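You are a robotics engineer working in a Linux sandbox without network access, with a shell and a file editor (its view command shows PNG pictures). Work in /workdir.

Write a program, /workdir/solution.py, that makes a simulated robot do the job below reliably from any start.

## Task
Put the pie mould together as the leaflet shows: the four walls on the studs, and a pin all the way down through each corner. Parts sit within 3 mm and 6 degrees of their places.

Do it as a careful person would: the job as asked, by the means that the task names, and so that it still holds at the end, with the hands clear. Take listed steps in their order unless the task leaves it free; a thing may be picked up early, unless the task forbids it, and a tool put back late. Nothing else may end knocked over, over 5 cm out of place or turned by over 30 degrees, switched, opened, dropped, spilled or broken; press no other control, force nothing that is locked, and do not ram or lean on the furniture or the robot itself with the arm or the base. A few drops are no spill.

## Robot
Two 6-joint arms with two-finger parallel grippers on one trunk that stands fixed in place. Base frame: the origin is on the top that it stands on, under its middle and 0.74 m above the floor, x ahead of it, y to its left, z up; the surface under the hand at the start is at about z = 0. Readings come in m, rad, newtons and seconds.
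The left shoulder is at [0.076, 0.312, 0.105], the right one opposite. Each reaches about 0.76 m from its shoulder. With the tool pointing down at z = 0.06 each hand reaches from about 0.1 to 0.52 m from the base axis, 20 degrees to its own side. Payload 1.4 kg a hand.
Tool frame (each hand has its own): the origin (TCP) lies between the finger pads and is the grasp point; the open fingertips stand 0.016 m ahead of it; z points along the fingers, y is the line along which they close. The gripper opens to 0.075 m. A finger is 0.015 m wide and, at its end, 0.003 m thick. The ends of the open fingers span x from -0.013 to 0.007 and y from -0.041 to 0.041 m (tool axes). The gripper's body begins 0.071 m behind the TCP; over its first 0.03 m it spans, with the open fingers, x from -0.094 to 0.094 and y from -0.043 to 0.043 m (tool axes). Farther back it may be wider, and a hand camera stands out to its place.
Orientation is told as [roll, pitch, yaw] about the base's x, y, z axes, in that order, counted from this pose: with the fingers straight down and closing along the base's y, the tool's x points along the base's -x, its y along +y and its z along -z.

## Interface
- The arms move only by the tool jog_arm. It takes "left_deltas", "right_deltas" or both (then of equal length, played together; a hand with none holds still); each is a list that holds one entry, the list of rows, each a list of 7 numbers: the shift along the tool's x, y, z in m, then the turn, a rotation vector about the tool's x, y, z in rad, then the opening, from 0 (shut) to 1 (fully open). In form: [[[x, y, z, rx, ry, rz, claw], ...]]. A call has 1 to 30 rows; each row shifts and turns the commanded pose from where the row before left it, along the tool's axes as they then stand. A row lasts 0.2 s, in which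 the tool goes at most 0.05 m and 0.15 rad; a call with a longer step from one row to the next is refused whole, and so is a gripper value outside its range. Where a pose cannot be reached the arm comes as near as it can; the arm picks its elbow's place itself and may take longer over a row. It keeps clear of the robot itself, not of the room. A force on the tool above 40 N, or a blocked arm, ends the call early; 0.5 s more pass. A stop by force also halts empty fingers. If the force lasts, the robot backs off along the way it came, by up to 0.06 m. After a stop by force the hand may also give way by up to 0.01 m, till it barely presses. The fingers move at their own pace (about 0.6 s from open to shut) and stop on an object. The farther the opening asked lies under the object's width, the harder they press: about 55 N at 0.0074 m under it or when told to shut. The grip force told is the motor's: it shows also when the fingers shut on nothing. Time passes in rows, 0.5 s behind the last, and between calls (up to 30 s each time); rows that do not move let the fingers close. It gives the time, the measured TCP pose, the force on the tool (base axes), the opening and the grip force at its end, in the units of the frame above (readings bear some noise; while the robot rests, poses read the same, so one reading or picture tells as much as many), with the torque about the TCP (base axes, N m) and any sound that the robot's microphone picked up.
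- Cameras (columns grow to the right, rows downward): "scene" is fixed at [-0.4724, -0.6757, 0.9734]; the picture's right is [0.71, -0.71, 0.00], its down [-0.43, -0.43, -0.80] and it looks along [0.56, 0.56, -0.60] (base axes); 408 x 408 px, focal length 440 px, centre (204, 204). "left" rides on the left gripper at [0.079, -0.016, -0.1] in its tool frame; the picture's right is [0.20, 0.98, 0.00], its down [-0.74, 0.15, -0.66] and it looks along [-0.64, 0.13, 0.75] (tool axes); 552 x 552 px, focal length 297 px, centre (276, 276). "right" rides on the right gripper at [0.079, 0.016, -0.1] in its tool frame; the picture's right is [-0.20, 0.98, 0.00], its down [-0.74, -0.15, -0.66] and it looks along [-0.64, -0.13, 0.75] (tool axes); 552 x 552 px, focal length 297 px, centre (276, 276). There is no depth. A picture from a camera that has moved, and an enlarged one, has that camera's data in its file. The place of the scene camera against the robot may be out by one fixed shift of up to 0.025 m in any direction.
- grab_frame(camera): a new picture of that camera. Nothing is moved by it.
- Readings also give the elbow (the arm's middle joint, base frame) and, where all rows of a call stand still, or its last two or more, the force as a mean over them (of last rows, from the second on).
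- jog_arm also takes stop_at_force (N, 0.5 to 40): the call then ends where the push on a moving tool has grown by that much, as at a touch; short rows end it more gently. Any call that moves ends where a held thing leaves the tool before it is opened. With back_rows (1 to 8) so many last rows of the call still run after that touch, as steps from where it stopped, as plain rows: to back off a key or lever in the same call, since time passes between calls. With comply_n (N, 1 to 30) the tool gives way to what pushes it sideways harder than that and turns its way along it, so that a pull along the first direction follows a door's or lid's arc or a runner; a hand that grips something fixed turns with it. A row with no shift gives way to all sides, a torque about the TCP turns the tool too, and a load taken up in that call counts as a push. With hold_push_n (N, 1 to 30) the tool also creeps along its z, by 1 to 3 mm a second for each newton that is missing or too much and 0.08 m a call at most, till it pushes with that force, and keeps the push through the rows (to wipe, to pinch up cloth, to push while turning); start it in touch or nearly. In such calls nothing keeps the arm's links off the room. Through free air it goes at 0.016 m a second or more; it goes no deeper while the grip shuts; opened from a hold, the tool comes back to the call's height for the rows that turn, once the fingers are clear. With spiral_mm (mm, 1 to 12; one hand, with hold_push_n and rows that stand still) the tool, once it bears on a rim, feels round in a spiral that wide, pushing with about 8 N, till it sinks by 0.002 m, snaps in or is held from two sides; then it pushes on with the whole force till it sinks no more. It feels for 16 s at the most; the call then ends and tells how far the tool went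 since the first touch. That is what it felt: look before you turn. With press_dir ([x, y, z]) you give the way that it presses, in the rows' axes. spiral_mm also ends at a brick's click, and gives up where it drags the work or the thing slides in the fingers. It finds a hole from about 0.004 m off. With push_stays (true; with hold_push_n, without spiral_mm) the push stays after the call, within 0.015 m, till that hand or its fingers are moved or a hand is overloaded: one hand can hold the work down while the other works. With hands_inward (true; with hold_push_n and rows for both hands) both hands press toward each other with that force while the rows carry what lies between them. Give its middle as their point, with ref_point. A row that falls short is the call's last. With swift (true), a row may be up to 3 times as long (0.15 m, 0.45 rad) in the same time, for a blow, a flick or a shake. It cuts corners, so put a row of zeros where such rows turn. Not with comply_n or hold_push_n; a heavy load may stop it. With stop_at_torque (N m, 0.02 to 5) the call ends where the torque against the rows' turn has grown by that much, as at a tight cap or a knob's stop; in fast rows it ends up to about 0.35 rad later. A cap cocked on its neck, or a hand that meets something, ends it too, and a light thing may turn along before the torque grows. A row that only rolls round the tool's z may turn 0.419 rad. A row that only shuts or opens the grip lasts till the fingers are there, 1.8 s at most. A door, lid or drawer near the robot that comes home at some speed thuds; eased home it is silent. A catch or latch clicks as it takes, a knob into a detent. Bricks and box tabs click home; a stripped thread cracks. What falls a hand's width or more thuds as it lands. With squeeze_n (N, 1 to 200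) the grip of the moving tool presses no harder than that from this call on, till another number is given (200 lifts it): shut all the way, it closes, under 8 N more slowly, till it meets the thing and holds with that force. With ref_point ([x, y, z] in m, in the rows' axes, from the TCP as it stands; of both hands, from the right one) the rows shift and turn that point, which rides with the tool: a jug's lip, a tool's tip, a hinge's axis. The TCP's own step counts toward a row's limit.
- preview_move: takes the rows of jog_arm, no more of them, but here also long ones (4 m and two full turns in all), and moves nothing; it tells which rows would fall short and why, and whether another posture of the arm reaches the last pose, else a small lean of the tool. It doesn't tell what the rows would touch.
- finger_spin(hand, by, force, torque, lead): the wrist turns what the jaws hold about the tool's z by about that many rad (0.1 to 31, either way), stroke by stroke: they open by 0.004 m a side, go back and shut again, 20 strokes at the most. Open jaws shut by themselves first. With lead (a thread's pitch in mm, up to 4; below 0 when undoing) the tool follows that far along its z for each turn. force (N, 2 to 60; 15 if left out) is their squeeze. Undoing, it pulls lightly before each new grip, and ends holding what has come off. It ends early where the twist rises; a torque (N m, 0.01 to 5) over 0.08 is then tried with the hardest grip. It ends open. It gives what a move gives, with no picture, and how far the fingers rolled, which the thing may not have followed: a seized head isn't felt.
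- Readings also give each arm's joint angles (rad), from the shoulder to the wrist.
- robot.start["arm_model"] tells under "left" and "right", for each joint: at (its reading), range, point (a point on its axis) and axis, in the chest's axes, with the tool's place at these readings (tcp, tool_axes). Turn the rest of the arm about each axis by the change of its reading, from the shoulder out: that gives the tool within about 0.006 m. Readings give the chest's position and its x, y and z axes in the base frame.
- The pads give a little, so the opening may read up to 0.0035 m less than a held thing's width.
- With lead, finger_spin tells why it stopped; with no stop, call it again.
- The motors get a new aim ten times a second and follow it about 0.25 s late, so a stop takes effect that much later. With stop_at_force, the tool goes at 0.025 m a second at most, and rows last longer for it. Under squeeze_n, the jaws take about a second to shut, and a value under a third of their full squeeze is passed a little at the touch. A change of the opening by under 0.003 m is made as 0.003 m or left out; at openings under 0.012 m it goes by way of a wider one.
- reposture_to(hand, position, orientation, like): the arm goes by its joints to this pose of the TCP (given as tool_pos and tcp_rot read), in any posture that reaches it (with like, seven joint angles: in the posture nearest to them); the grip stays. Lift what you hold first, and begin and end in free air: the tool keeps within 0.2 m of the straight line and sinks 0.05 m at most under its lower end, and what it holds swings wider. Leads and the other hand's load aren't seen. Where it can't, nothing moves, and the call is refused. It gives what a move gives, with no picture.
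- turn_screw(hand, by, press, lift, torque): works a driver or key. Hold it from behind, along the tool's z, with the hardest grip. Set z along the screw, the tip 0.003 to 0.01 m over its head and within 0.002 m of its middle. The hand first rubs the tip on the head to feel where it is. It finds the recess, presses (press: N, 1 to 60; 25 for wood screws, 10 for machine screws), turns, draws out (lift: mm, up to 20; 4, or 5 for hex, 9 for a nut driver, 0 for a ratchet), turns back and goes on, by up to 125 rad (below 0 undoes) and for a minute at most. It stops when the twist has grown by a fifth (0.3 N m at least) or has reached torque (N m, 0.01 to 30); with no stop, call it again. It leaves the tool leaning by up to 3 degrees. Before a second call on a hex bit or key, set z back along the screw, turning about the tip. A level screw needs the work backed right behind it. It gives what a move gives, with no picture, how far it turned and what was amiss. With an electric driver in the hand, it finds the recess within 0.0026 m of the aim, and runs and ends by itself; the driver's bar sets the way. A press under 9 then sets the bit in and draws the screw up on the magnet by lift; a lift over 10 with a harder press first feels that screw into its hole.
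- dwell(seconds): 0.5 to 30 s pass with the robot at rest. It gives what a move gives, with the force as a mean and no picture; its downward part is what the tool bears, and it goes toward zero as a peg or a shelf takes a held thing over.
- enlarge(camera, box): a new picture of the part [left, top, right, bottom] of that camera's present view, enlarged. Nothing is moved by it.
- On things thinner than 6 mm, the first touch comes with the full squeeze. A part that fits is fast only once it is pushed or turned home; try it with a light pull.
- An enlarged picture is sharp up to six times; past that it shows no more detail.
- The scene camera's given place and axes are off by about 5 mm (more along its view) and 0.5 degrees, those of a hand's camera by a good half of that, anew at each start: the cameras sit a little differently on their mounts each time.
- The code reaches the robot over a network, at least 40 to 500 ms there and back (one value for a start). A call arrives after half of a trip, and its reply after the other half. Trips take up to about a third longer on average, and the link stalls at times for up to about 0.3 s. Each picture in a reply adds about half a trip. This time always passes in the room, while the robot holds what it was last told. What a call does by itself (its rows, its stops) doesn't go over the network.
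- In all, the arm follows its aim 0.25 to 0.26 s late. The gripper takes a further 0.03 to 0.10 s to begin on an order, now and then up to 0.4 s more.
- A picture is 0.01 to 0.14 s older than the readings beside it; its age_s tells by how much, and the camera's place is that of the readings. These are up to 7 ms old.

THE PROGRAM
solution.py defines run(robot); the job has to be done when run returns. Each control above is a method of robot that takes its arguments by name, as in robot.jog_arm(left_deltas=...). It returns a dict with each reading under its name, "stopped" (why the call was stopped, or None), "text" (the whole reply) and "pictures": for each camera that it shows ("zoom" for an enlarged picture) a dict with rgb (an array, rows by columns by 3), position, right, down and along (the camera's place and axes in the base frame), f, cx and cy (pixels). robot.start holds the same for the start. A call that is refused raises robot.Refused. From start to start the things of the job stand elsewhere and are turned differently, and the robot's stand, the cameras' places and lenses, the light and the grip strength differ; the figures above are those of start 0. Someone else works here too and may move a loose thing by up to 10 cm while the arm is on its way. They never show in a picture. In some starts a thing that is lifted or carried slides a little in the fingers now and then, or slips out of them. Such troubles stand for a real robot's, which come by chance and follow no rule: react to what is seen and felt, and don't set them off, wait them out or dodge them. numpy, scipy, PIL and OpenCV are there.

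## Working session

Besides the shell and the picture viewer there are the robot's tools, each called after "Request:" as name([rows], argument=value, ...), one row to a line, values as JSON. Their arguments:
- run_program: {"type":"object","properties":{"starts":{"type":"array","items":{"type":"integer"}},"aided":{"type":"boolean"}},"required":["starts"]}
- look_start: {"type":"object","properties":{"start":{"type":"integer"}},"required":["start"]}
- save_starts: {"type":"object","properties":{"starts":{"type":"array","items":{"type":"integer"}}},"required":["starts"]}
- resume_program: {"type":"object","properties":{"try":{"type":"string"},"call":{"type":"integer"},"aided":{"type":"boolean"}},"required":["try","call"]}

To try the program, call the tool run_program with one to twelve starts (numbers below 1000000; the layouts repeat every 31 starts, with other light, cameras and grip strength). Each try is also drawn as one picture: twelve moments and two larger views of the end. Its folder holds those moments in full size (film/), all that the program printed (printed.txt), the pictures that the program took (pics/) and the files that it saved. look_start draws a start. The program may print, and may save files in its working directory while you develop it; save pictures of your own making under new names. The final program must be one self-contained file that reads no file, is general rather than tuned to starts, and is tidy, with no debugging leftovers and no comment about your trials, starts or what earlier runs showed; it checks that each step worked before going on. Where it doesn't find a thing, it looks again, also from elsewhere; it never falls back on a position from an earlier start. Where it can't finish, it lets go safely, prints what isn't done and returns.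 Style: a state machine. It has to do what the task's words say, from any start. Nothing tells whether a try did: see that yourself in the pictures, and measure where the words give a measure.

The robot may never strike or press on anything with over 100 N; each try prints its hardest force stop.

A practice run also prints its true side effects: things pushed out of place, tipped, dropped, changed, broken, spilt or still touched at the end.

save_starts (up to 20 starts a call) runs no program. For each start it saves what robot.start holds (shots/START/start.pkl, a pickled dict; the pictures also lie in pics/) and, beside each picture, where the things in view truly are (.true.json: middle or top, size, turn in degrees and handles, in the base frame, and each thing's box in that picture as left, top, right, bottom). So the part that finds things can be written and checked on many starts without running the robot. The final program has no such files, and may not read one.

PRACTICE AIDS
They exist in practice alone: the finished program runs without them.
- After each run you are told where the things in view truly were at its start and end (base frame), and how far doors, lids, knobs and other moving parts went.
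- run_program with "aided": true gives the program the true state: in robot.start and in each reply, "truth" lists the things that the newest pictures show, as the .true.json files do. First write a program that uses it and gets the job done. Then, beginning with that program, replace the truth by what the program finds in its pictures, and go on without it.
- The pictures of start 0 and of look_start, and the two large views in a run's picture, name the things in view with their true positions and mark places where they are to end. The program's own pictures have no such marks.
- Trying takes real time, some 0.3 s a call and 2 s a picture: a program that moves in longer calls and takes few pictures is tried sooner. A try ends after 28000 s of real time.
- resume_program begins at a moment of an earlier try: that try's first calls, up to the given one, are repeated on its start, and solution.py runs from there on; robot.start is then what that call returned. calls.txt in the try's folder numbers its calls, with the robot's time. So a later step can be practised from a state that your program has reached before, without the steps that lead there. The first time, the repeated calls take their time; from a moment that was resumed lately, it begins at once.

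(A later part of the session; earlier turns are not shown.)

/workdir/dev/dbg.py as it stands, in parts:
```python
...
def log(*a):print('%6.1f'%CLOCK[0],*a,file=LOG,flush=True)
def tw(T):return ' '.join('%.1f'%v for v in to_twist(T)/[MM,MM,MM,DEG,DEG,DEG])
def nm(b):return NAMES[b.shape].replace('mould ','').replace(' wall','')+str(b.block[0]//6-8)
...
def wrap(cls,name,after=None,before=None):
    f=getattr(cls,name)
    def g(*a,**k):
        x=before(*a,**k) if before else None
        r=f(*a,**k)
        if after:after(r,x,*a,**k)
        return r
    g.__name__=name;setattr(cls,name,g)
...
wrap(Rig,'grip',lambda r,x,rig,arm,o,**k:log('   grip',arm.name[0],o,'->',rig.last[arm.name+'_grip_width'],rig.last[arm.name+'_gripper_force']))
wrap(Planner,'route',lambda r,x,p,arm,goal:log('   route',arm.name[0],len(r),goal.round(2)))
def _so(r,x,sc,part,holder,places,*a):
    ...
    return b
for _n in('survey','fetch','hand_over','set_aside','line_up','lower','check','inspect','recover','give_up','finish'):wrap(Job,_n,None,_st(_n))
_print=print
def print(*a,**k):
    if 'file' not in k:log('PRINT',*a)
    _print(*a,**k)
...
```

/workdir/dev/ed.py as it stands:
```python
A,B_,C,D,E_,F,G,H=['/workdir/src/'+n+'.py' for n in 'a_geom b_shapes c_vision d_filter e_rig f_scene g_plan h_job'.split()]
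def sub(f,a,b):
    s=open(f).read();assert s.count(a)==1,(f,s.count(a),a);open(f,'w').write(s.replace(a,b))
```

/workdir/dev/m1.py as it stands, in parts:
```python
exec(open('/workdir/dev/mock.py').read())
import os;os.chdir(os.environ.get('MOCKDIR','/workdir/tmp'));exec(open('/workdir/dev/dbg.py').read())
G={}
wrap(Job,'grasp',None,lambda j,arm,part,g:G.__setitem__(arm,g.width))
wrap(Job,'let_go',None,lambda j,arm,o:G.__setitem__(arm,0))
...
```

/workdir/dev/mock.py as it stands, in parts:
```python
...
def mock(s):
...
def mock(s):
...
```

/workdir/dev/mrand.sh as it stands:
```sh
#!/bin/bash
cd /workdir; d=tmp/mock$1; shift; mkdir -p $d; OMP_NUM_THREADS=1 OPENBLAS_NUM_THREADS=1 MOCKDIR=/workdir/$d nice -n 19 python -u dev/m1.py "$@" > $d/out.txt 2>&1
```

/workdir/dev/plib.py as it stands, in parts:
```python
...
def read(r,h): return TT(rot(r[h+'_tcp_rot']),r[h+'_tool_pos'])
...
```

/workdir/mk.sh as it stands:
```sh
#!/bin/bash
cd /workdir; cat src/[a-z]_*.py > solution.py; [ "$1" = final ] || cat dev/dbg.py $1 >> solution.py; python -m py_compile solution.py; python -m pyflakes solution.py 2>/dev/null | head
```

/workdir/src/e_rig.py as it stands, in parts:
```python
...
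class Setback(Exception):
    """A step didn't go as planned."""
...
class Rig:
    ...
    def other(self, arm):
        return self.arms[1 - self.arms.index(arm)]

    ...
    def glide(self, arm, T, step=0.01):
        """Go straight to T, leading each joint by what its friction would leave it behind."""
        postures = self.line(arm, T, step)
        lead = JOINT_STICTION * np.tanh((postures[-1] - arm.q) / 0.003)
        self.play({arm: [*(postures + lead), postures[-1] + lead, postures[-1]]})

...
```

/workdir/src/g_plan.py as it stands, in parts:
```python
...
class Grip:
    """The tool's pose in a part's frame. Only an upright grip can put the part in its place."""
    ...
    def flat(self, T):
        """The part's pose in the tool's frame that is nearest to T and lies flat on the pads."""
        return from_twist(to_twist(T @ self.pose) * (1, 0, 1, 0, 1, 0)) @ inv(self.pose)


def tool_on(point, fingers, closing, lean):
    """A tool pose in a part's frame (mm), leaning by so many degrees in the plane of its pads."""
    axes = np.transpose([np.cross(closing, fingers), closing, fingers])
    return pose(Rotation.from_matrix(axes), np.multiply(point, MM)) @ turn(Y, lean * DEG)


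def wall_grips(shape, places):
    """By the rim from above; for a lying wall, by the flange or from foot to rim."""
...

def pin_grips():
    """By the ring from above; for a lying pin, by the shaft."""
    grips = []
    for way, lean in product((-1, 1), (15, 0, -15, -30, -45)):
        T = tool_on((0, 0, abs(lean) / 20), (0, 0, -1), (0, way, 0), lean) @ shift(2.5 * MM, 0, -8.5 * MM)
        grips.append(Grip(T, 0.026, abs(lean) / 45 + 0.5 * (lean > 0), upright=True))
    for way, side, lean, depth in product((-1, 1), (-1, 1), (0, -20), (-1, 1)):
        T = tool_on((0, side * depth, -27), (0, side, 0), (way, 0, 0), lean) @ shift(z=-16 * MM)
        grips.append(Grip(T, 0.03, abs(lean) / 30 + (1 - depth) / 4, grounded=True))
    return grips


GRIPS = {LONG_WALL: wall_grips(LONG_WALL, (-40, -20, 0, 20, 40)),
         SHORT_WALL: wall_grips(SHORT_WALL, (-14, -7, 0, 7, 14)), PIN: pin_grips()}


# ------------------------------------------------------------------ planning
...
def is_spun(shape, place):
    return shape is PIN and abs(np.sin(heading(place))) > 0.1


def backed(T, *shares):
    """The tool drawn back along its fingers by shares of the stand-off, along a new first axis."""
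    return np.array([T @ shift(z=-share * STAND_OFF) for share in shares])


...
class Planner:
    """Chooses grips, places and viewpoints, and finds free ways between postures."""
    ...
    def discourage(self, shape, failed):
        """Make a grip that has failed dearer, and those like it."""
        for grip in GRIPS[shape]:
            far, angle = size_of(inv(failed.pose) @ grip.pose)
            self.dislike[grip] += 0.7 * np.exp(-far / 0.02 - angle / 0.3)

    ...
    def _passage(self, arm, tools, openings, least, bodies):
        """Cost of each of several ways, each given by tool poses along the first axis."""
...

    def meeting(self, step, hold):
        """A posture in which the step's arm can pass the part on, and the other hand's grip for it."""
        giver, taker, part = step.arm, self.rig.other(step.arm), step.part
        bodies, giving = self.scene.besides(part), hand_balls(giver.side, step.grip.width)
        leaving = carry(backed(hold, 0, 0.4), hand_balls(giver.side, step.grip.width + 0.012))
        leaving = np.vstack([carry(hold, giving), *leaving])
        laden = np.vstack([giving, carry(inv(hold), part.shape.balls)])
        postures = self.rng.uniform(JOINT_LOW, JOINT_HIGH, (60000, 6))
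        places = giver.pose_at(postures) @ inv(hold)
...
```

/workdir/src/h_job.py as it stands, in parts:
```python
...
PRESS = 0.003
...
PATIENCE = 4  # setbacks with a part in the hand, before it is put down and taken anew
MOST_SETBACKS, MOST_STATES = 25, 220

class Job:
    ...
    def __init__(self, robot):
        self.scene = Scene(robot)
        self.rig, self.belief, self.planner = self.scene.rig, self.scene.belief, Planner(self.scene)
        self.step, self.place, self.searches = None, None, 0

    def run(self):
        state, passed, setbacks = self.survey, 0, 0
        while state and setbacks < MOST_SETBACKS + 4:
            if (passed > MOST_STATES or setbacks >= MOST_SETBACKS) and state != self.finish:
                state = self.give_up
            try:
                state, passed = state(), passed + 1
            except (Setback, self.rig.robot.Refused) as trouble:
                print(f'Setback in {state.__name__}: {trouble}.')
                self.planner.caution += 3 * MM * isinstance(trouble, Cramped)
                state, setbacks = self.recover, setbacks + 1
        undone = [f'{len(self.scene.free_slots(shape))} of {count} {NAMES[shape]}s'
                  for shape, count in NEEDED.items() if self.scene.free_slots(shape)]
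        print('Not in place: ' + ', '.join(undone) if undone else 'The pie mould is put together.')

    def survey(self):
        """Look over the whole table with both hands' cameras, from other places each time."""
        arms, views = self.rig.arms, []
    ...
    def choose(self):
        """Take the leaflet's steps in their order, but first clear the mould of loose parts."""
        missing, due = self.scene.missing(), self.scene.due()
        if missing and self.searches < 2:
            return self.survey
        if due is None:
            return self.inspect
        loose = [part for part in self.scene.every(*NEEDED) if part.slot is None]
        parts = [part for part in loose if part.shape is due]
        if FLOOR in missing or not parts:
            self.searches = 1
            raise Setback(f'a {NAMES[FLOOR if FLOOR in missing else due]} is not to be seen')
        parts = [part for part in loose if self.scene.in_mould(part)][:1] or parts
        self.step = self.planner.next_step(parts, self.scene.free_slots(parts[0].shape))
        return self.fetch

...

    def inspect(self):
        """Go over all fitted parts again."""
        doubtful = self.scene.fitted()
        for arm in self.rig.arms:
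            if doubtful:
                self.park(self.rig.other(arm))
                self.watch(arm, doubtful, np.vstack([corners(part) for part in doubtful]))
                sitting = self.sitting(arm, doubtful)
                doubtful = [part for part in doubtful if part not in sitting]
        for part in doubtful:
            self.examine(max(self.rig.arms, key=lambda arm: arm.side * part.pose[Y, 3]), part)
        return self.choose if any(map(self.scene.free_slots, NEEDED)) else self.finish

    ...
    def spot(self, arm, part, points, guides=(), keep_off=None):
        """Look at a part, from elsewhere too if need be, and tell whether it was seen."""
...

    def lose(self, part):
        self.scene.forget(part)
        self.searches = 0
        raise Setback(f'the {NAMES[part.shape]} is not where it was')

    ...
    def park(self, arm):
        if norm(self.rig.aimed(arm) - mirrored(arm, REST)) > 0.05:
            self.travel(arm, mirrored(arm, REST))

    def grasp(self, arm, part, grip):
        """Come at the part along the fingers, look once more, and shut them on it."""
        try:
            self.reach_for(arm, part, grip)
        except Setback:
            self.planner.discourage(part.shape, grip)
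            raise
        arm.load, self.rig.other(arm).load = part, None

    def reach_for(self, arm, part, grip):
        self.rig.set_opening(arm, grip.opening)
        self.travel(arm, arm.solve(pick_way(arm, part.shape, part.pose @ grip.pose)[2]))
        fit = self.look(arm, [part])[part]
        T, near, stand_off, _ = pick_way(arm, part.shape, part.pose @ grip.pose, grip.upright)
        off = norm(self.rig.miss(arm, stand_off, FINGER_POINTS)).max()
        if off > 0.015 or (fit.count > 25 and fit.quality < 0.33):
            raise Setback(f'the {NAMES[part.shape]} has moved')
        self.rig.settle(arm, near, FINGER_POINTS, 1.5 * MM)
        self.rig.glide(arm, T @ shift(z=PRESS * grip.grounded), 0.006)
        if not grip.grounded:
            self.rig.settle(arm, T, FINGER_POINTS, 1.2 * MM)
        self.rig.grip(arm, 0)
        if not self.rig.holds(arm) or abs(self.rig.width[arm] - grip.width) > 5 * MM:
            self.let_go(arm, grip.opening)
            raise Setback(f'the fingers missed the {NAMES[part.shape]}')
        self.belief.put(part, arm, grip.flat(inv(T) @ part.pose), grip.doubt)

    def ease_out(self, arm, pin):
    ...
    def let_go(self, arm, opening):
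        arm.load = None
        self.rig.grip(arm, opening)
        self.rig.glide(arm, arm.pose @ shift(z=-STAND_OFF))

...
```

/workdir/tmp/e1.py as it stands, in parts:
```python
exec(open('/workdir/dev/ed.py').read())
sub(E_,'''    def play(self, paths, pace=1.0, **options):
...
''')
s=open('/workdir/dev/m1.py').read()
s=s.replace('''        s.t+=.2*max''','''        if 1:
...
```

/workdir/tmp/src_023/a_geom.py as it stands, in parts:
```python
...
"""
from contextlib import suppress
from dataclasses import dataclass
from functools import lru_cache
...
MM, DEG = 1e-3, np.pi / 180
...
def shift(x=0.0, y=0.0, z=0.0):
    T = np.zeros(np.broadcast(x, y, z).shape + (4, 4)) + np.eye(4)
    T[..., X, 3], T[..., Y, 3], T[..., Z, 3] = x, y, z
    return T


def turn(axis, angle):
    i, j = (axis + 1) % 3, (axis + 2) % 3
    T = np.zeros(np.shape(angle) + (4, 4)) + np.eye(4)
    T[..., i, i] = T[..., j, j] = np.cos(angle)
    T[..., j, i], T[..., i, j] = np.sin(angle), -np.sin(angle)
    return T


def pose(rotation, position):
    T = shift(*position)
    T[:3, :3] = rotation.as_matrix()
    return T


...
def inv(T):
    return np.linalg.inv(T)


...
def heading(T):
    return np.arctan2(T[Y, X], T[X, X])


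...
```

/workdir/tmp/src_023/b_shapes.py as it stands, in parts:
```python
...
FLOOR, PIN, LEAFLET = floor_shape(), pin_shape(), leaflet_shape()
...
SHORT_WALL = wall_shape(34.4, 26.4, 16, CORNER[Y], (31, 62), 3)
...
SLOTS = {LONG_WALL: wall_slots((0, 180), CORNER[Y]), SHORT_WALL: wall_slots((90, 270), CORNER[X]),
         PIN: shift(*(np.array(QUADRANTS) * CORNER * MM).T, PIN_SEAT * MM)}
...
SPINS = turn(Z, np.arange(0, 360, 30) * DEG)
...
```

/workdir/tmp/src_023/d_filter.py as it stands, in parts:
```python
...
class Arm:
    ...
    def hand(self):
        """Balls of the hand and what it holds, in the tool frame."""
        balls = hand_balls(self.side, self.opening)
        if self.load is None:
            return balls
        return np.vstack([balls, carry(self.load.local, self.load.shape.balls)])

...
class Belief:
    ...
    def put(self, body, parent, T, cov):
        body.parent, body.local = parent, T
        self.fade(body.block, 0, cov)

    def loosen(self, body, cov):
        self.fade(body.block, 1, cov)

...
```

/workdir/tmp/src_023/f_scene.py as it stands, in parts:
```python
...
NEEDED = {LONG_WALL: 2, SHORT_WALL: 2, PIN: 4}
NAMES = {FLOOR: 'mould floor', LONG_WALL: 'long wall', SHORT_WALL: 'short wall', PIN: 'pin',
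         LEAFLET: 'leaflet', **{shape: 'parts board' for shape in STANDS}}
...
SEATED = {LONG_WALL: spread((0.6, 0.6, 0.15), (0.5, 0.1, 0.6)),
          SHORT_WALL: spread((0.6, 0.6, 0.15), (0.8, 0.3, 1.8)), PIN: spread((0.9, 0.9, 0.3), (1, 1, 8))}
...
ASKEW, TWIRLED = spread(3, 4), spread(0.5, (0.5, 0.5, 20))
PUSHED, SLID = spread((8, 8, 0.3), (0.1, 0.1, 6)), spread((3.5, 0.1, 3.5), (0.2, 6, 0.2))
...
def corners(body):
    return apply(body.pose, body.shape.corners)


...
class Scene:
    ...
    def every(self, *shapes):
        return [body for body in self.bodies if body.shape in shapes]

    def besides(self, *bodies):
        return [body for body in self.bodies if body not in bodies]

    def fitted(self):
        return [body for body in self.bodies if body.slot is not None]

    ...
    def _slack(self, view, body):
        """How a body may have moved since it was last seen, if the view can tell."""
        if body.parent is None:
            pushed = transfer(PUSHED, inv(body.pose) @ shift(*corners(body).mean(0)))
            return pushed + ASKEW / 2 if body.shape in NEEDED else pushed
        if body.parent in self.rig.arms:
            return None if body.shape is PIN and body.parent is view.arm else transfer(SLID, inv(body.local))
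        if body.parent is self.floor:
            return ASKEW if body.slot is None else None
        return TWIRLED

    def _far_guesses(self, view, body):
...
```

View /workdir/tmp/a.png

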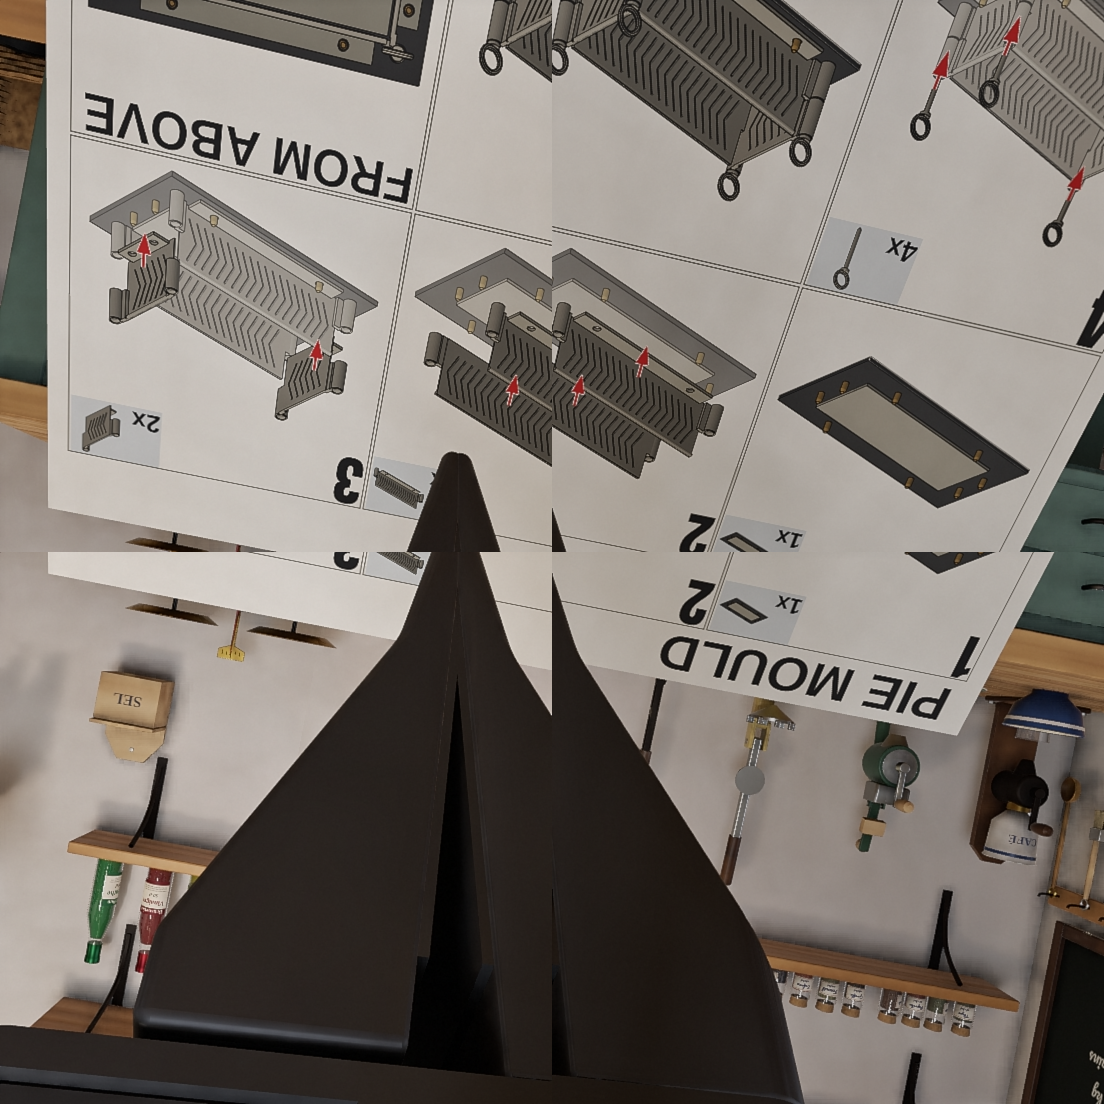

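```bash
cd /workdir; cat > tmp/t2.py <<'E'
exec(open('/workdir/dev/mock.py').read())
for s in list(range(31)):
    sc=mock(s);P=Planner(sc);fl=sc.floor
    for sh in NEEDED:
        for i,b in enumerate(sc.every(sh)):
            sc.belief.put(b,fl,SLOTS[sh][i],SEATED[sh]);b.slot=i
    out=[]
    for p in sc.every(PIN):
        grips=[g for g in GRIPS[PIN] if g.upright];H=np.array([g.pose for g in grips]);gc=np.array([g.cost for g in grips])
        best=[]
        for arm in sc.rig.arms:
            tools=(fl.pose@SLOTS[PIN][p.slot]@SPINS)[None]@H[:,None]
            ways=backed(tools.reshape(-1,4,4),0,.6,1);e=np.ones(ways.shape[1])
            c=P._passage(arm,ways,.026*e,.0015*e,sc.besides(p)).reshape(len(H),12)+gc[:,None]
            best.append(c)
        c=np.vstack(best)
        r=[]
        for spin in range(1,6):
            a=c[:,0:spin+1].max(1).min();b=c[:,spin:7].max(1).min();r.append(min(a,b))
        out.append('%.1f|'%c[:,[0,6]].min()+' '.join('%.0f'%x for x in r))
    print(s,'   '.join('%-22s'%o for o in out))
E
python tmp/t2.py
```

```text
0 0.9|1 1 1 1 1            1.0|1 1 1 1 1            1.4|2 2 2 2 1            1.4|2 1 1 1 1         
1 0.9|1 1 1 1 1            1.3|2 2 2 2 1            0.9|1 1 1 1 1            0.9|1 1 1 1 1         
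2 1.4|1 2 2 2 1            1.4|2 2 2 1 1            0.9|1 1 1 1 1            1.0|1 1 1 1 1         
3 0.9|1 1 1 1 1            1.0|1 1 1 1 1            1.4|2 2 2 2 1            1.5|1 1 2 2 2         
4 1.2|1 1 2 2 1            0.9|1 1 1 1 1            0.9|1 1 1 1 1            1.0|2 inf inf 2 1     
5 0.9|1 1 1 1 1            0.9|1 1 1 1 1            1.4|2 2 2 2 1            1.0|1 1 1 1 1         
6 0.9|1 1 1 1 1            1.0|1 1 1 1 1            1.3|1 2 2 1 1            1.3|1 1 1 1 1         
7 1.0|1 1 1 1 1            1.4|2 2 2 2 1            0.9|1 1 1 1 1            0.9|1 1 1 1 1         
8 1.3|1 1 1 1 1            1.0|1 1 1 1 1            0.9|1 1 1 1 1            1.4|1 1 1 1 1         
9 1.0|1 1 1 1 1            0.9|1 1 1 1 1            1.4|2 2 1 1 1            1.3|1 2 1 1 1         
10 1.0|1 1 1 1 1            1.0|1 1 1 1 1            1.4|2 2 2 2 1            1.4|1 1 2 2 2         
11 1.4|1 2 2 2 2            1.4|1 1 1 1 2            0.9|1 1 1 1 1            1.0|1 1 1 1 1         
12 1.3|1 1 1 2 2            1.3|1 1 1 1 1            1.0|1 1 1 1 1            1.0|1 1 1 1 1         
13 1.4|1 1 2 2 2            1.4|2 2 inf 1 1          0.9|1 1 1 1 1            0.9|1 1 1 1 1         
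14 0.9|1 1 2 1 1            0.9|1 1 1 1 1            1.0|1 1 1 1 1            0.9|1 1 1 1 1         
15 1.0|1 1 1 1 1            0.9|1 1 1 1 1            1.4|2 2 2 1 1            1.3|1 2 2 1 1         
16 1.0|1 1 1 1 1            1.0|1 1 1 1 1            0.9|1 1 1 1 1            1.0|1 1 1 1 1         
17 1.3|1 1 1 1 1            1.3|1 2 2 1 1            1.0|1 1 1 1 1            0.9|1 1 1 1 1         
18 0.9|1 1 1 1 1            0.9|1 1 1 1 1            1.3|1 2 4 2 1            1.2|1 1 2 2 2         
19 1.3|1 1 1 1 1            1.4|1 1 1 1 1            1.0|1 1 1 1 1            1.0|1 1 1 1 1         
20 1.4|1 1 2 2 2            1.4|2 2 2 inf 1          1.0|1 1 1 1 1            0.9|1 1 1 1 1         
21 1.0|1 1 1 1 1            0.9|1 1 1 1 1            1.5|2 2 2 2 2            1.4|1 2 4 2 2         
22 1.4|1 inf 2 1 1          1.4|2 2 2 1 1            1.0|1 1 1 1 1            1.0|1 1 1 1 1         
23 1.2|1 1 1 1 1            1.3|1 2 1 1 1            1.2|1 2 4 4 4            1.0|1 1 1 1 1         
24 1.1|1 1 1 1 1            1.0|1 1 1 1 1            0.9|1 1 1 1 1            1.4|1 1 1 1 1         
25 1.2|2 2 2 2 2            1.0|1 1 1 1 1            1.5|2 2 2 2 2            1.0|1 1 1 1 1         
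26 1.4|1 3 3 2 2            inf|inf inf inf inf inf   1.3|1 1 1 1 1            1.3|1 1 1 1 1         
27 1.5|1 1 2 2 2            1.4|2 2 2 2 1            1.0|1 1 1 1 1            1.0|1 1 1 1 1         
28 1.0|1 1 1 1 1            1.0|1 1 1 1 1            1.1|1 1 1 1 1            1.3|1 1 2 2 1         
29 0.9|1 1 1 1 1            0.9|1 1 1 1 1            1.4|2 2 2 2 1            1.4|1 1 2 2 2         
30 2.0|inf inf inf 2 2      1.0|inf inf 2 2 2        1.1|1 1 1 1 1            1.1|1 1 1 1 1         
```

```bash
cd /workdir; cat > tmp/t2.py <<'E'
exec(open('/workdir/dev/mock.py').read())
edge=[Grip(tool_on((0,0,abs(lean)/20),(0,0,-1),(way,0,0),lean)@shift(2.5*MM,0,-8.5*MM),.044,5+abs(lean)/45) for way,lean in product((-1,1),(15,0,-15,-30))]
for s in list(range(31))+list(range(1000,1040)):
    sc=mock(s);P=Planner(sc);fl=sc.floor
    for sh in NEEDED:
        for i,b in enumerate(sc.every(sh)):
            sc.belief.put(b,fl,SLOTS[sh][i],SEATED[sh]);b.slot=i
    out=[];bad=0
    for p in sc.every(PIN):
        grips=[g for g in GRIPS[PIN] if g.upright]+edge;H=np.array([g.pose for g in grips]);gc=np.array([g.cost for g in grips])
        best=[]
        for arm in sc.rig.arms:
            tools=(fl.pose@SLOTS[PIN][p.slot]@SPINS)[None]@H[:,None]
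            ways=backed(tools.reshape(-1,4,4),0,.6,1);e=np.ones(ways.shape[1])
            c=P._passage(arm,ways,np.repeat([g.opening for g in grips],12),.0015*e,sc.besides(p)).reshape(len(H),12)+gc[:,None]
            best.append(c)
        c=np.vstack(best)
        r=[]
        for spin in range(1,6):
            a=c[:,0:spin+1].max(1).min();b=c[:,spin:7].max(1).min();r.append(min(a,b))
        out.append('%.1f|'%c[:,[0,6]].min()+' '.join('%.0f'%x for x in r));bad|=max(r)>5
    if bad:print(s,fl.pose[:2,3],'   '.join('%-22s'%o for o in out))
E
python tmp/t2.py
```

```text
4 [ 0.23  -0.025] 1.2|1 1 2 2 1            0.9|1 1 1 1 1            0.9|1 1 1 1 1            1.0|2 6 inf 2 1       
13 [ 0.33  -0.034] 1.4|1 1 2 2 2            1.4|2 2 inf 1 1          0.9|1 1 1 1 1            0.9|1 1 1 1 1         
20 [ 0.387 -0.081] 1.4|1 1 2 2 2            1.4|2 2 2 7 1            1.0|1 1 1 1 1            0.9|1 1 1 1 1         
22 [0.405 0.13 ] 1.4|1 6 2 1 1            1.4|2 2 2 1 1            1.0|1 1 1 1 1            1.0|1 1 1 1 1         
26 [ 0.214 -0.018] 1.4|1 3 3 2 2            6.2|7 inf inf inf inf    1.3|1 1 1 1 1            1.3|1 1 1 1 1         
30 [ 0.209 -0.063] 2.0|inf inf inf 2 2      1.0|6 7 2 2 2            1.1|1 1 1 1 1            1.1|1 1 1 1 1         
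1010 [ 0.2446 -0.0241] 0.9|2 6 1 1 1            0.9|1 1 1 1 1            1.0|1 1 1 1 1            1.4|1 2 2 2 1         
1014 [0.3998 0.1369] 0.9|1 1 1 1 1            0.9|1 1 1 1 1            1.4|2 2 inf 1 1          1.4|1 1 inf inf 2     
1017 [0.401  0.0605] 1.4|1 2 inf 2 2          1.4|2 2 2 2 1            0.9|1 1 1 1 1            0.9|1 1 1 1 1         
1018 [ 0.2215 -0.0216] 1.0|2 6 inf 3 1          0.9|1 1 1 1 1            0.9|1 1 1 1 1            1.1|1 2 2 2 1         
1023 [0.3281 0.0735] 0.9|1 1 1 1 1            0.9|1 1 1 1 1            1.4|2 2 2 1 1            1.3|1 1 inf 2 1       
1024 [0.2498 0.0187] 1.3|1 1 inf 2 1          1.0|1 1 1 1 1            0.9|1 1 1 1 1            0.9|1 1 1 1 1         
1025 [0.3487 0.0483] 0.9|1 1 2 1 1            0.9|1 1 1 1 1            1.5|2 6 inf 2 2          1.0|1 1 1 2 1         
1026 [ 0.3717 -0.0454] 1.0|1 1 1 1 1            0.9|1 1 1 1 1            1.4|2 inf 2 1 1          1.3|1 1 1 1 2         
1027 [ 0.2187 -0.0561] 1.0|1 1 1 1 1            1.1|2 7 inf inf 7        1.3|1 1 1 1 1            1.2|1 1 1 1 1         
1028 [0.3353 0.0319] 1.0|1 1 1 1 1            1.4|2 6 inf 2 1          0.9|1 1 1 1 1            0.9|1 1 1 1 1         
1029 [0.3499 0.1858] 1.0|1 1 1 1 1            1.0|1 1 1 1 1            1.3|2 6 1 1 1            1.3|1 1 1 1 1         
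1032 [0.3712 0.1048] 1.0|1 1 1 1 1            0.9|1 1 1 1 1            1.4|2 2 2 1 1            1.3|1 7 2 1 1         
1034 [ 0.3824 -0.0721] 0.9|1 1 1 1 1            0.9|1 1 1 1 1            1.4|2 2 inf 2 1          1.4|1 1 2 2 2         
1038 [0.353  0.0952] 0.9|1 1 1 1 1            0.9|1 1 1 1 1            1.4|1 2 inf 1 1          1.4|1 1 inf 3 2       
```

```bash
cd /workdir; cp -r src tmp/src_025; cat > tmp/e2.py <<'E'
exec(open('/workdir/dev/ed.py').read())
sub(A,'from contextlib import suppress\n','from collections import Counter\nfrom contextlib import suppress\n')
sub(G,'''def pin_grips():
    """By the ring from above; for a lying pin, by the shaft."""
    grips = []
    for way, lean in product((-1, 1), (15, 0, -15, -30, -45)):
        T = tool_on((0, 0, abs(lean) / 20), (0, 0, -1), (0, way, 0), lean) @ shift(2.5 * MM, 0, -8.5 * MM)
        grips.append(Grip(T, 0.026, abs(lean) / 45 + 0.5 * (lean > 0), upright=True))
''','''def ring_grips(closing, opening, width, cost):
    """From above, with the fingers closing along this axis of the ring."""
    grips = []
    for way, lean in product((-1, 1), (15, 0, -15, -30, -45)):
        T = tool_on((0, 0, abs(lean) / 20), (0, 0, -1), way * np.eye(3)[closing], lean)
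        grips.append(Grip(T @ shift(2.5 * MM, 0, -8.5 * MM), opening, cost + abs(lean) / 45 + 0.5 * (lean > 0),
                          upright=True, width=width))
    return grips


def pin_grips():
    """By the ring's faces; for a lying pin, by the shaft."""
    grips = ring_grips(Y, 0.026, 3 * MM, 0)
''')
sub(G,'''SHORT_WALL: wall_grips(SHORT_WALL, (-14, -7, 0, 7, 14)), PIN: pin_grips()}
''','''SHORT_WALL: wall_grips(SHORT_WALL, (-14, -7, 0, 7, 14)), PIN: pin_grips()}
TURNING_GRIPS = ring_grips(Y, 0.026, 3 * MM, 0) + ring_grips(X, 0.044, 0.023, 5)
''')
sub(G,'''    def meeting(self, step, hold):''','''    def turning(self, pin):
        """The arm, the grip and the angle for the first of at most two turns that set a ring right."""
        angles = np.unique([*(np.linspace(0, np.pi, 13) - heading(pin.local) % np.pi), 0])
        options, last = list(product(self.rig.arms, TURNING_GRIPS)), len(angles) - 1
        each, costs = np.ones(len(angles)), []
        for arm, grip in options:
            ways = backed(pin.pose @ turn(Z, angles) @ grip.pose, 0, 0.64, 1)
            passage = self._passage(arm, ways, grip.opening * each, 1.5 * MM * each, self.scene.besides(pin))
            costs.append(passage + grip.cost + 3)

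        def sweep(*ends):
            return np.array(costs)[:, min(ends):max(ends) + 1].max(1) + np.ptp(angles[list(ends)])

        second = [0, *(min(sweep(i, 0).min(), sweep(i, last).min()) for i in range(1, last)), 0]
        totals = np.array([sweep(abs(angles).argmin(), i) + rest for i, rest in enumerate(second)])
        end, choice = np.unravel_index(totals.argmin(), totals.shape)
        if totals[end, choice] == np.inf:
            raise Setback('no hand can turn the ring')
        return *options[choice], angles[end]

    def meeting(self, step, hold):''')
sub(F,'''        if body.parent is self.floor:
            return ASKEW if body.slot is None else None
        return TWIRLED
''','''        if body.parent is self.floor and body.slot is None:
            return ASKEW
        return TWIRLED if body.shape is PIN else None
''')
sub(H,'''        self.step, self.place, self.searches = None, None, 0
''','''        self.step, self.place, self.searches, self.turns = None, None, 0, Counter()
''')
sub(H,'''        print('Not in place: ' + ', '.join(undone) if undone else 'The pie mould is put together.')
''','''        print('Not in place: ' + ', '.join(undone) if undone else 'The pie mould is put together.')
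        if self.spun_pins():
            print(f'Rings that lie otherwise than in the leaflet: {len(self.spun_pins())}')
''')
sub(H,'''        if due is None:
            return self.inspect
''','''        if due is None:
            return self.turn_ring if any(self.turns[pin] < MOST_TURNS for pin in self.spun_pins()) else self.inspect
''')
sub(H,'''    def inspect(self):''','''    def turn_ring(self):
        """Turn a pin in its hole, so that its ring lies along the mould as in the leaflet."""
        pin = min(self.spun_pins(), key=self.turns.__getitem__)
        self.turns[pin] += 1
        arm = self.planner.turning(pin)[0]
        self.park(self.rig.other(arm))
        if not self.spot(arm, pin, corners(pin)):
            self.lose(pin)
        arm, grip, angle = self.planner.turning(pin)
        self.park(self.rig.other(arm))
        self.reach_for(arm, pin, grip)
        for spin in np.linspace(0, angle, int(abs(angle) / 0.5) + 2)[1:]:
            self.rig.glide(arm, shift(z=-PRESS) @ pin.pose @ turn(Z, spin) @ grip.pose)
        self.belief.put(pin, self.scene.floor, pin.local @ turn(Z, angle), SEATED[PIN])
        self.belief.loosen(self.scene.floor, PUSHED / 30)
        self.let_go(arm, grip.opening)
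        self.spot(arm, pin, corners(pin))
        return self.choose

    def inspect(self):''')
sub(H,'''    def lose(self, part):''','''    def spun_pins(self):
        return [part for part in self.scene.fitted() if is_spun(part.shape, part.local)]

    def lose(self, part):''')
sub(H,'MOST_SETBACKS, MOST_STATES = 25, 220','MOST_SETBACKS, MOST_STATES, MOST_TURNS = 25, 220, 3')
sub(H,'''        try:
            self.reach_for(arm, part, grip)
        except Setback:
            self.planner.discourage(part.shape, grip)
            raise
        arm.load, self.rig.other(arm).load = part, None

    def reach_for(self, arm, part, grip):
''','''        try:
            T = self.reach_for(arm, part, grip)
        except Setback:
            self.planner.discourage(part.shape, grip)
            raise
        self.belief.put(part, arm, grip.flat(inv(T) @ part.pose), grip.doubt)
        arm.load, self.rig.other(arm).load = part, None

    def reach_for(self, arm, part, grip):
        """Come at the part along the fingers, look once more, shut them on it and tell where."""
''')
sub(H,'''        """Come at the part along the fingers, look once more, and shut them on it."""
''','''        """Take the part over from where it rests, or from the other hand."""
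''')
sub(H,'''            raise Setback(f'the fingers missed the {NAMES[part.shape]}')
        self.belief.put(part, arm, grip.flat(inv(T) @ part.pose), grip.doubt)
''','''            raise Setback(f'the fingers missed the {NAMES[part.shape]}')
        return T
''')
sub('/workdir/dev/dbg.py',"'check','inspect'","'check','turn_ring','inspect'")
sub('/workdir/dev/dbg.py',"wrap(Planner,'route'","wrap(Planner,'turning',lambda r,x,p,pin:log('  turning',nm(pin),'spin %.0f'%(heading(pin.local)/DEG),r[0].name,'grip[%s]'%tw(r[1].pose),r[1].opening,'by %.0f'%(r[2]/DEG)))\nwrap(Planner,'route'")
sub('/workdir/dev/m1.py',"wrap(Job,'grasp',None","wrap(Job,'reach_for',None")
E
python tmp/e2.py; ./mk.sh; (dev/mrand.sh A 30 26 4 13 22 &  dev/mrand.sh B 1 20 1027 1014 1038; wait); cat tmp/mockA/out.txt tmp/mockB/out.txt; grep -h "=====\|turning\|PRINT S\|ARMS\|SELF" tmp/mock[AB]/log.txt
```

```text
The pie mould is put together.
30 sim 416 cpu 62 pics 95
The pie mould is put together.
26 sim 471 cpu 64 pics 100
The pie mould is put together.
4 sim 427 cpu 63 pics 95
The pie mould is put together.
13 sim 468 cpu 83 pics 99
The pie mould is put together.
22 sim 372 cpu 49 pics 91
The pie mould is put together.
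1 sim 371 cpu 54 pics 91
The pie mould is put together.
20 sim 362 cpu 48 pics 91
The pie mould is put together.
1027 sim 373 cpu 49 pics 91
The pie mould is put together.
1014 sim 518 cpu 135 pics 111
The pie mould is put together.
1038 sim 453 cpu 80 pics 100
   0.0 ===== 30
 415.6 ===== 26
 372.6   turning pin8 spin -90 right grip[4.6 0.0 8.3 178.5 0.0 -23.5] 0.026 by 90
 378.8   turning pin8 spin -90 right grip[4.6 0.0 8.3 178.5 0.0 -23.5] 0.026 by 90
 407.6   turning pin11 spin -90 right grip[7.8 0.0 6.5 166.3 0.0 -68.9] 0.026 by 30
 412.2   turning pin11 spin -90 right grip[7.8 0.0 6.5 166.3 0.0 -68.9] 0.026 by 30
 434.6   turning pin11 spin -60 left grip[0.0 7.8 6.5 100.8 100.8 -41.8] 0.044 by 60
 441.4   turning pin11 spin -60 left grip[0.0 7.8 6.5 100.8 100.8 -41.8] 0.044 by 60
 471.2 ===== 4
 427.4 ===== 13
 425.6   turning pin10 spin 90 right grip[-2.5 0.0 8.5 0.0 180.0 0.0] 0.026 by 90
 431.8   turning pin10 spin 90 right grip[-2.5 0.0 8.5 0.0 180.0 0.0] 0.026 by 90
 468.0 ===== 22
   0.0 ===== 1
 371.2 ===== 20
 361.6 ===== 1027
 372.6 ===== 1014
 518.4 ===== 1038
```

```bash
cd /workdir; ./mk.sh; grep -c "def turn_ring" solution.py; tail -3 solution.py | cut -c1-120
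```

```text
1
    except Exception:log(traceback.format_exc());_print(traceback.format_exc()[-600:])
    finally:
        log('cpu',time.process_time());pickle.dump(DUMP,open('dump.pkl','wb'))
```

Request:
run_program(starts=[119,154,106,125])

```text
start 119: the program ran to its end; ended at 735 s after 338 calls; force stops 0; side effects: none; picture: runs/028_start119/film.png
truly, at the start (base frame, m): mould floor middle [0.214, -0.018, 0.009], turned 4.0 degrees; long mould wall middle [0.436, 0.266, 0.043], turned 70.0 degrees; short mould wall middle [0.429, 0.129, 0.031], turned 176.0 degrees; mould pin middle [0.27, 0.311, 0.051], turned -90.0 degrees; mould pin middle [0.23, 0.361, 0.051], turned -90.0 degrees; long mould wall middle [0.413, -0.437, 0.043], turned 103.0 degrees; short mould wall middle [0.46, -0.21, 0.043], turned 52.0 degrees; mould pin middle [0.314, -0.354, 0.051], turned -90.0 degrees; dark mould parts board middle [0.354, -0.321, 0.021], turned -90.0 degrees; pale mould parts board middle [0.31, 0.275, 0.021], turned -90.0 degrees; mould leaflet middle [0.635, 0.309, 0.133], turned -81.0 degrees
truly, at the end (base frame, m): mould floor middle [0.214, -0.018, 0.009], turned 4.0 degrees; long mould wall middle [0.217, -0.063, 0.037], turned 4.0 degrees; short mould wall middle [0.115, -0.024, 0.037], turned -87.0 degrees; mould pin middle [0.309, 0.032, 0.053], turned -176.0 degrees; mould pin middle [0.113, 0.019, 0.053], turned 3.0 degrees; long mould wall middle [0.211, 0.027, 0.037], turned -176.0 degrees; short mould wall middle [0.314, -0.011, 0.037], turned 94.0 degrees; mould pin middle [0.118, -0.067, 0.053], turned -176.0 degrees; mould pin middle [0.314, -0.055, 0.053], turned 4.0 degrees; dark mould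 parts board middle [0.354, -0.321, 0.021], turned -90.0 degrees; pale mould parts board middle [0.31, 0.275, 0.021], turned -90.0 degrees; press leaflet middle [0.135, -0.419, -0.179], turned 180.0 degrees
The pie mould is put together.

start 154: the program ran to its end; ended at 692 s after 348 calls; force stops 0; side effects: none; picture: runs/028_start154/film.png
truly, at the start (base frame, m): mould floor middle [0.209, -0.063, 0.009], turned -21.0 degrees; long mould wall middle [0.372, 0.27, 0.043], turned -94.0 degrees; short mould wall middle [0.445, 0.232, 0.043], turned 91.0 degrees; mould pin middle [0.285, 0.313, 0.051], turned -94.0 degrees; mould pin middle [0.248, 0.366, 0.051], turned -94.0 degrees; long mould wall middle [0.488, -0.182, 0.004], turned 122.0 degrees; short mould wall middle [0.426, -0.406, 0.043], turned 95.0 degrees; pale mould parts board middle [0.322, 0.274, 0.021], turned -94.0 degrees; dark mould parts board middle [0.295, -0.339, 0.021], turned -91.0 degrees; mould leaflet middle [0.65, 0.281, 0.133], turned -81.0 degrees
truly, at the end (base frame, m): mould floor middle [0.209, -0.063, 0.009], turned -21.0 degrees; long mould wall middle [0.224, -0.021, 0.037], turned 159.0 degrees; short mould wall middle [0.302, -0.098, 0.037], turned 70.0 degrees; mould pin middle [0.13, 0.013, 0.053], turned 160.0 degrees; mould pin middle [0.316, -0.058, 0.053], turned 159.0 degrees; long mould wall middle [0.193, -0.105, 0.037], turned -21.0 degrees; short mould wall middle [0.115, -0.027, 0.037], turned -109.0 degrees; mould pin middle [0.102, -0.068, 0.053], turned 72.0 degrees; mould pin middle [0.285, -0.139, 0.053], turned -21.0 degrees; dark mould parts board middle [0.295, -0.339, 0.021], turned -91.0 degrees; pale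 mould parts board middle [0.322, 0.274, 0.021], turned -94.0 degrees; press leaflet middle [0.135, -0.419, -0.179], turned 180.0 degrees
truly, parts that move: blue gift box right front ear turns from 90 (shut) to 0 (open) degrees: -0 at the start, -0 to -0 on the way, -0 at the end
Setback in turn_ring: no hand can turn the ring.
Setback in turn_ring: no hand can turn the ring.
Setback in turn_ring: no hand can turn the ring.
The pie mould is put together.
Rings that lie otherwise than in the leaflet: 1

start 106: the program ran to its end; ended at 799 s after 372 calls; force stops 0; side effects: none; picture: runs/028_start106/film.png
truly, at the start (base frame, m): mould floor middle [0.33, -0.034, 0.009], turned -145.0 degrees; long mould wall middle [0.449, 0.295, 0.043], turned 97.0 degrees; short mould wall middle [0.219, 0.192, 0.043], turned 31.0 degrees; mould pin middle [0.27, 0.311, 0.051], turned -90.0 degrees; mould pin middle [0.23, 0.361, 0.051], turned -90.0 degrees; long mould wall middle [0.415, -0.313, 0.043], turned -86.0 degrees; short mould wall middle [0.466, -0.302, 0.043], turned 116.0 degrees; mould pin middle [0.327, -0.353, 0.051], turned -86.0 degrees; dark mould parts board middle [0.364, -0.317, 0.021], turned -86.0 degrees; pale mould parts board middle [0.31, 0.275, 0.021], turned -90.0 degrees; mould leaflet middle [0.642, 0.282, 0.133], turned -101.0 degrees
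truly, at the end (base frame, m): mould floor middle [0.33, -0.034, 0.009], turned -145.0 degrees; long mould wall middle [0.303, 0.002, 0.037], turned -145.0 degrees; short mould wall middle [0.411, 0.023, 0.037], turned 125.0 degrees; mould pin middle [0.223, -0.056, 0.053], turned -146.0 degrees; mould pin middle [0.385, 0.057, 0.053], turned -150.0 degrees; long mould wall middle [0.355, -0.071, 0.037], turned 35.0 degrees; short mould wall middle [0.247, -0.092, 0.037], turned -54.0 degrees; mould pin middle [0.274, -0.125, 0.053], turned 35.0 degrees; mould pin middle [0.435, -0.013, 0.053], turned 34.0 degrees; pale mould parts board middle [0.31, 0.275, 0.021], turned -90.0 degrees; dark mould parts board middle [0.364, -0.317, 0.021], turned -86.0 degrees
The pie mould is put together.

start 125: the program ran to its end; ended at 744 s after 342 calls; force stops 0; side effects: none; picture: runs/028_start125/film.png
truly, at the start (base frame, m): mould floor middle [0.264, 0.038, 0.009], turned -135.0 degrees; long mould wall middle [0.376, 0.323, 0.043], turned -89.0 degrees; short mould wall middle [0.441, 0.303, 0.043], turned 60.0 degrees; mould pin middle [0.285, 0.357, 0.051], turned -89.0 degrees; mould pin middle [0.244, 0.406, 0.051], turned -89.0 degrees; long mould wall middle [0.449, -0.221, 0.043], turned 176.0 degrees; short mould wall middle [0.457, -0.371, 0.043], turned 36.0 degrees; mould pin middle [0.289, -0.312, 0.051], turned -107.0 degrees; mould pin middle [0.237, -0.349, 0.051], turned -107.0 degrees; dark mould parts board middle [0.337, -0.291, 0.021], turned -106.0 degrees; pale mould parts board middle [0.326, 0.322, 0.021], turned -89.0 degrees; mould leaflet middle [0.646, 0.298, 0.133], turned -94.0 degrees; press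 leaflet middle [0.135, -0.369, -0.179], turned 180.0 degrees
truly, at the end (base frame, m): mould floor middle [0.264, 0.038, 0.009], turned -135.0 degrees; long mould wall middle [0.295, 0.006, 0.037], turned 45.0 degrees; short mould wall middle [0.335, 0.108, 0.037], turned 135.0 degrees; mould pin middle [0.303, 0.137, 0.053], turned -133.0 degrees; mould pin middle [0.365, 0.076, 0.053], turned -136.0 degrees; long mould wall middle [0.233, 0.07, 0.037], turned -136.0 degrees; short mould wall middle [0.192, -0.032, 0.037], turned -46.0 degrees; mould pin middle [0.163, 0.0, 0.053], turned -136.0 degrees; mould pin middle [0.223, -0.063, 0.053], turned -136.0 degrees; dark mould parts board middle [0.338, -0.291, 0.021], turned -107.0 degrees; pale mould parts board middle [0.326, 0.322, 0.021], turned -89.0 degrees; press leaflet middle [0.135, -0.369, -0.179], turned 180.0 degrees
Setback in fetch: stopped in row 6 (right hand): the held thing left the tool; the commanded pose is now the measured one.
Setback in recover: the long wall is not where it was.
The pie mould is put together.
```

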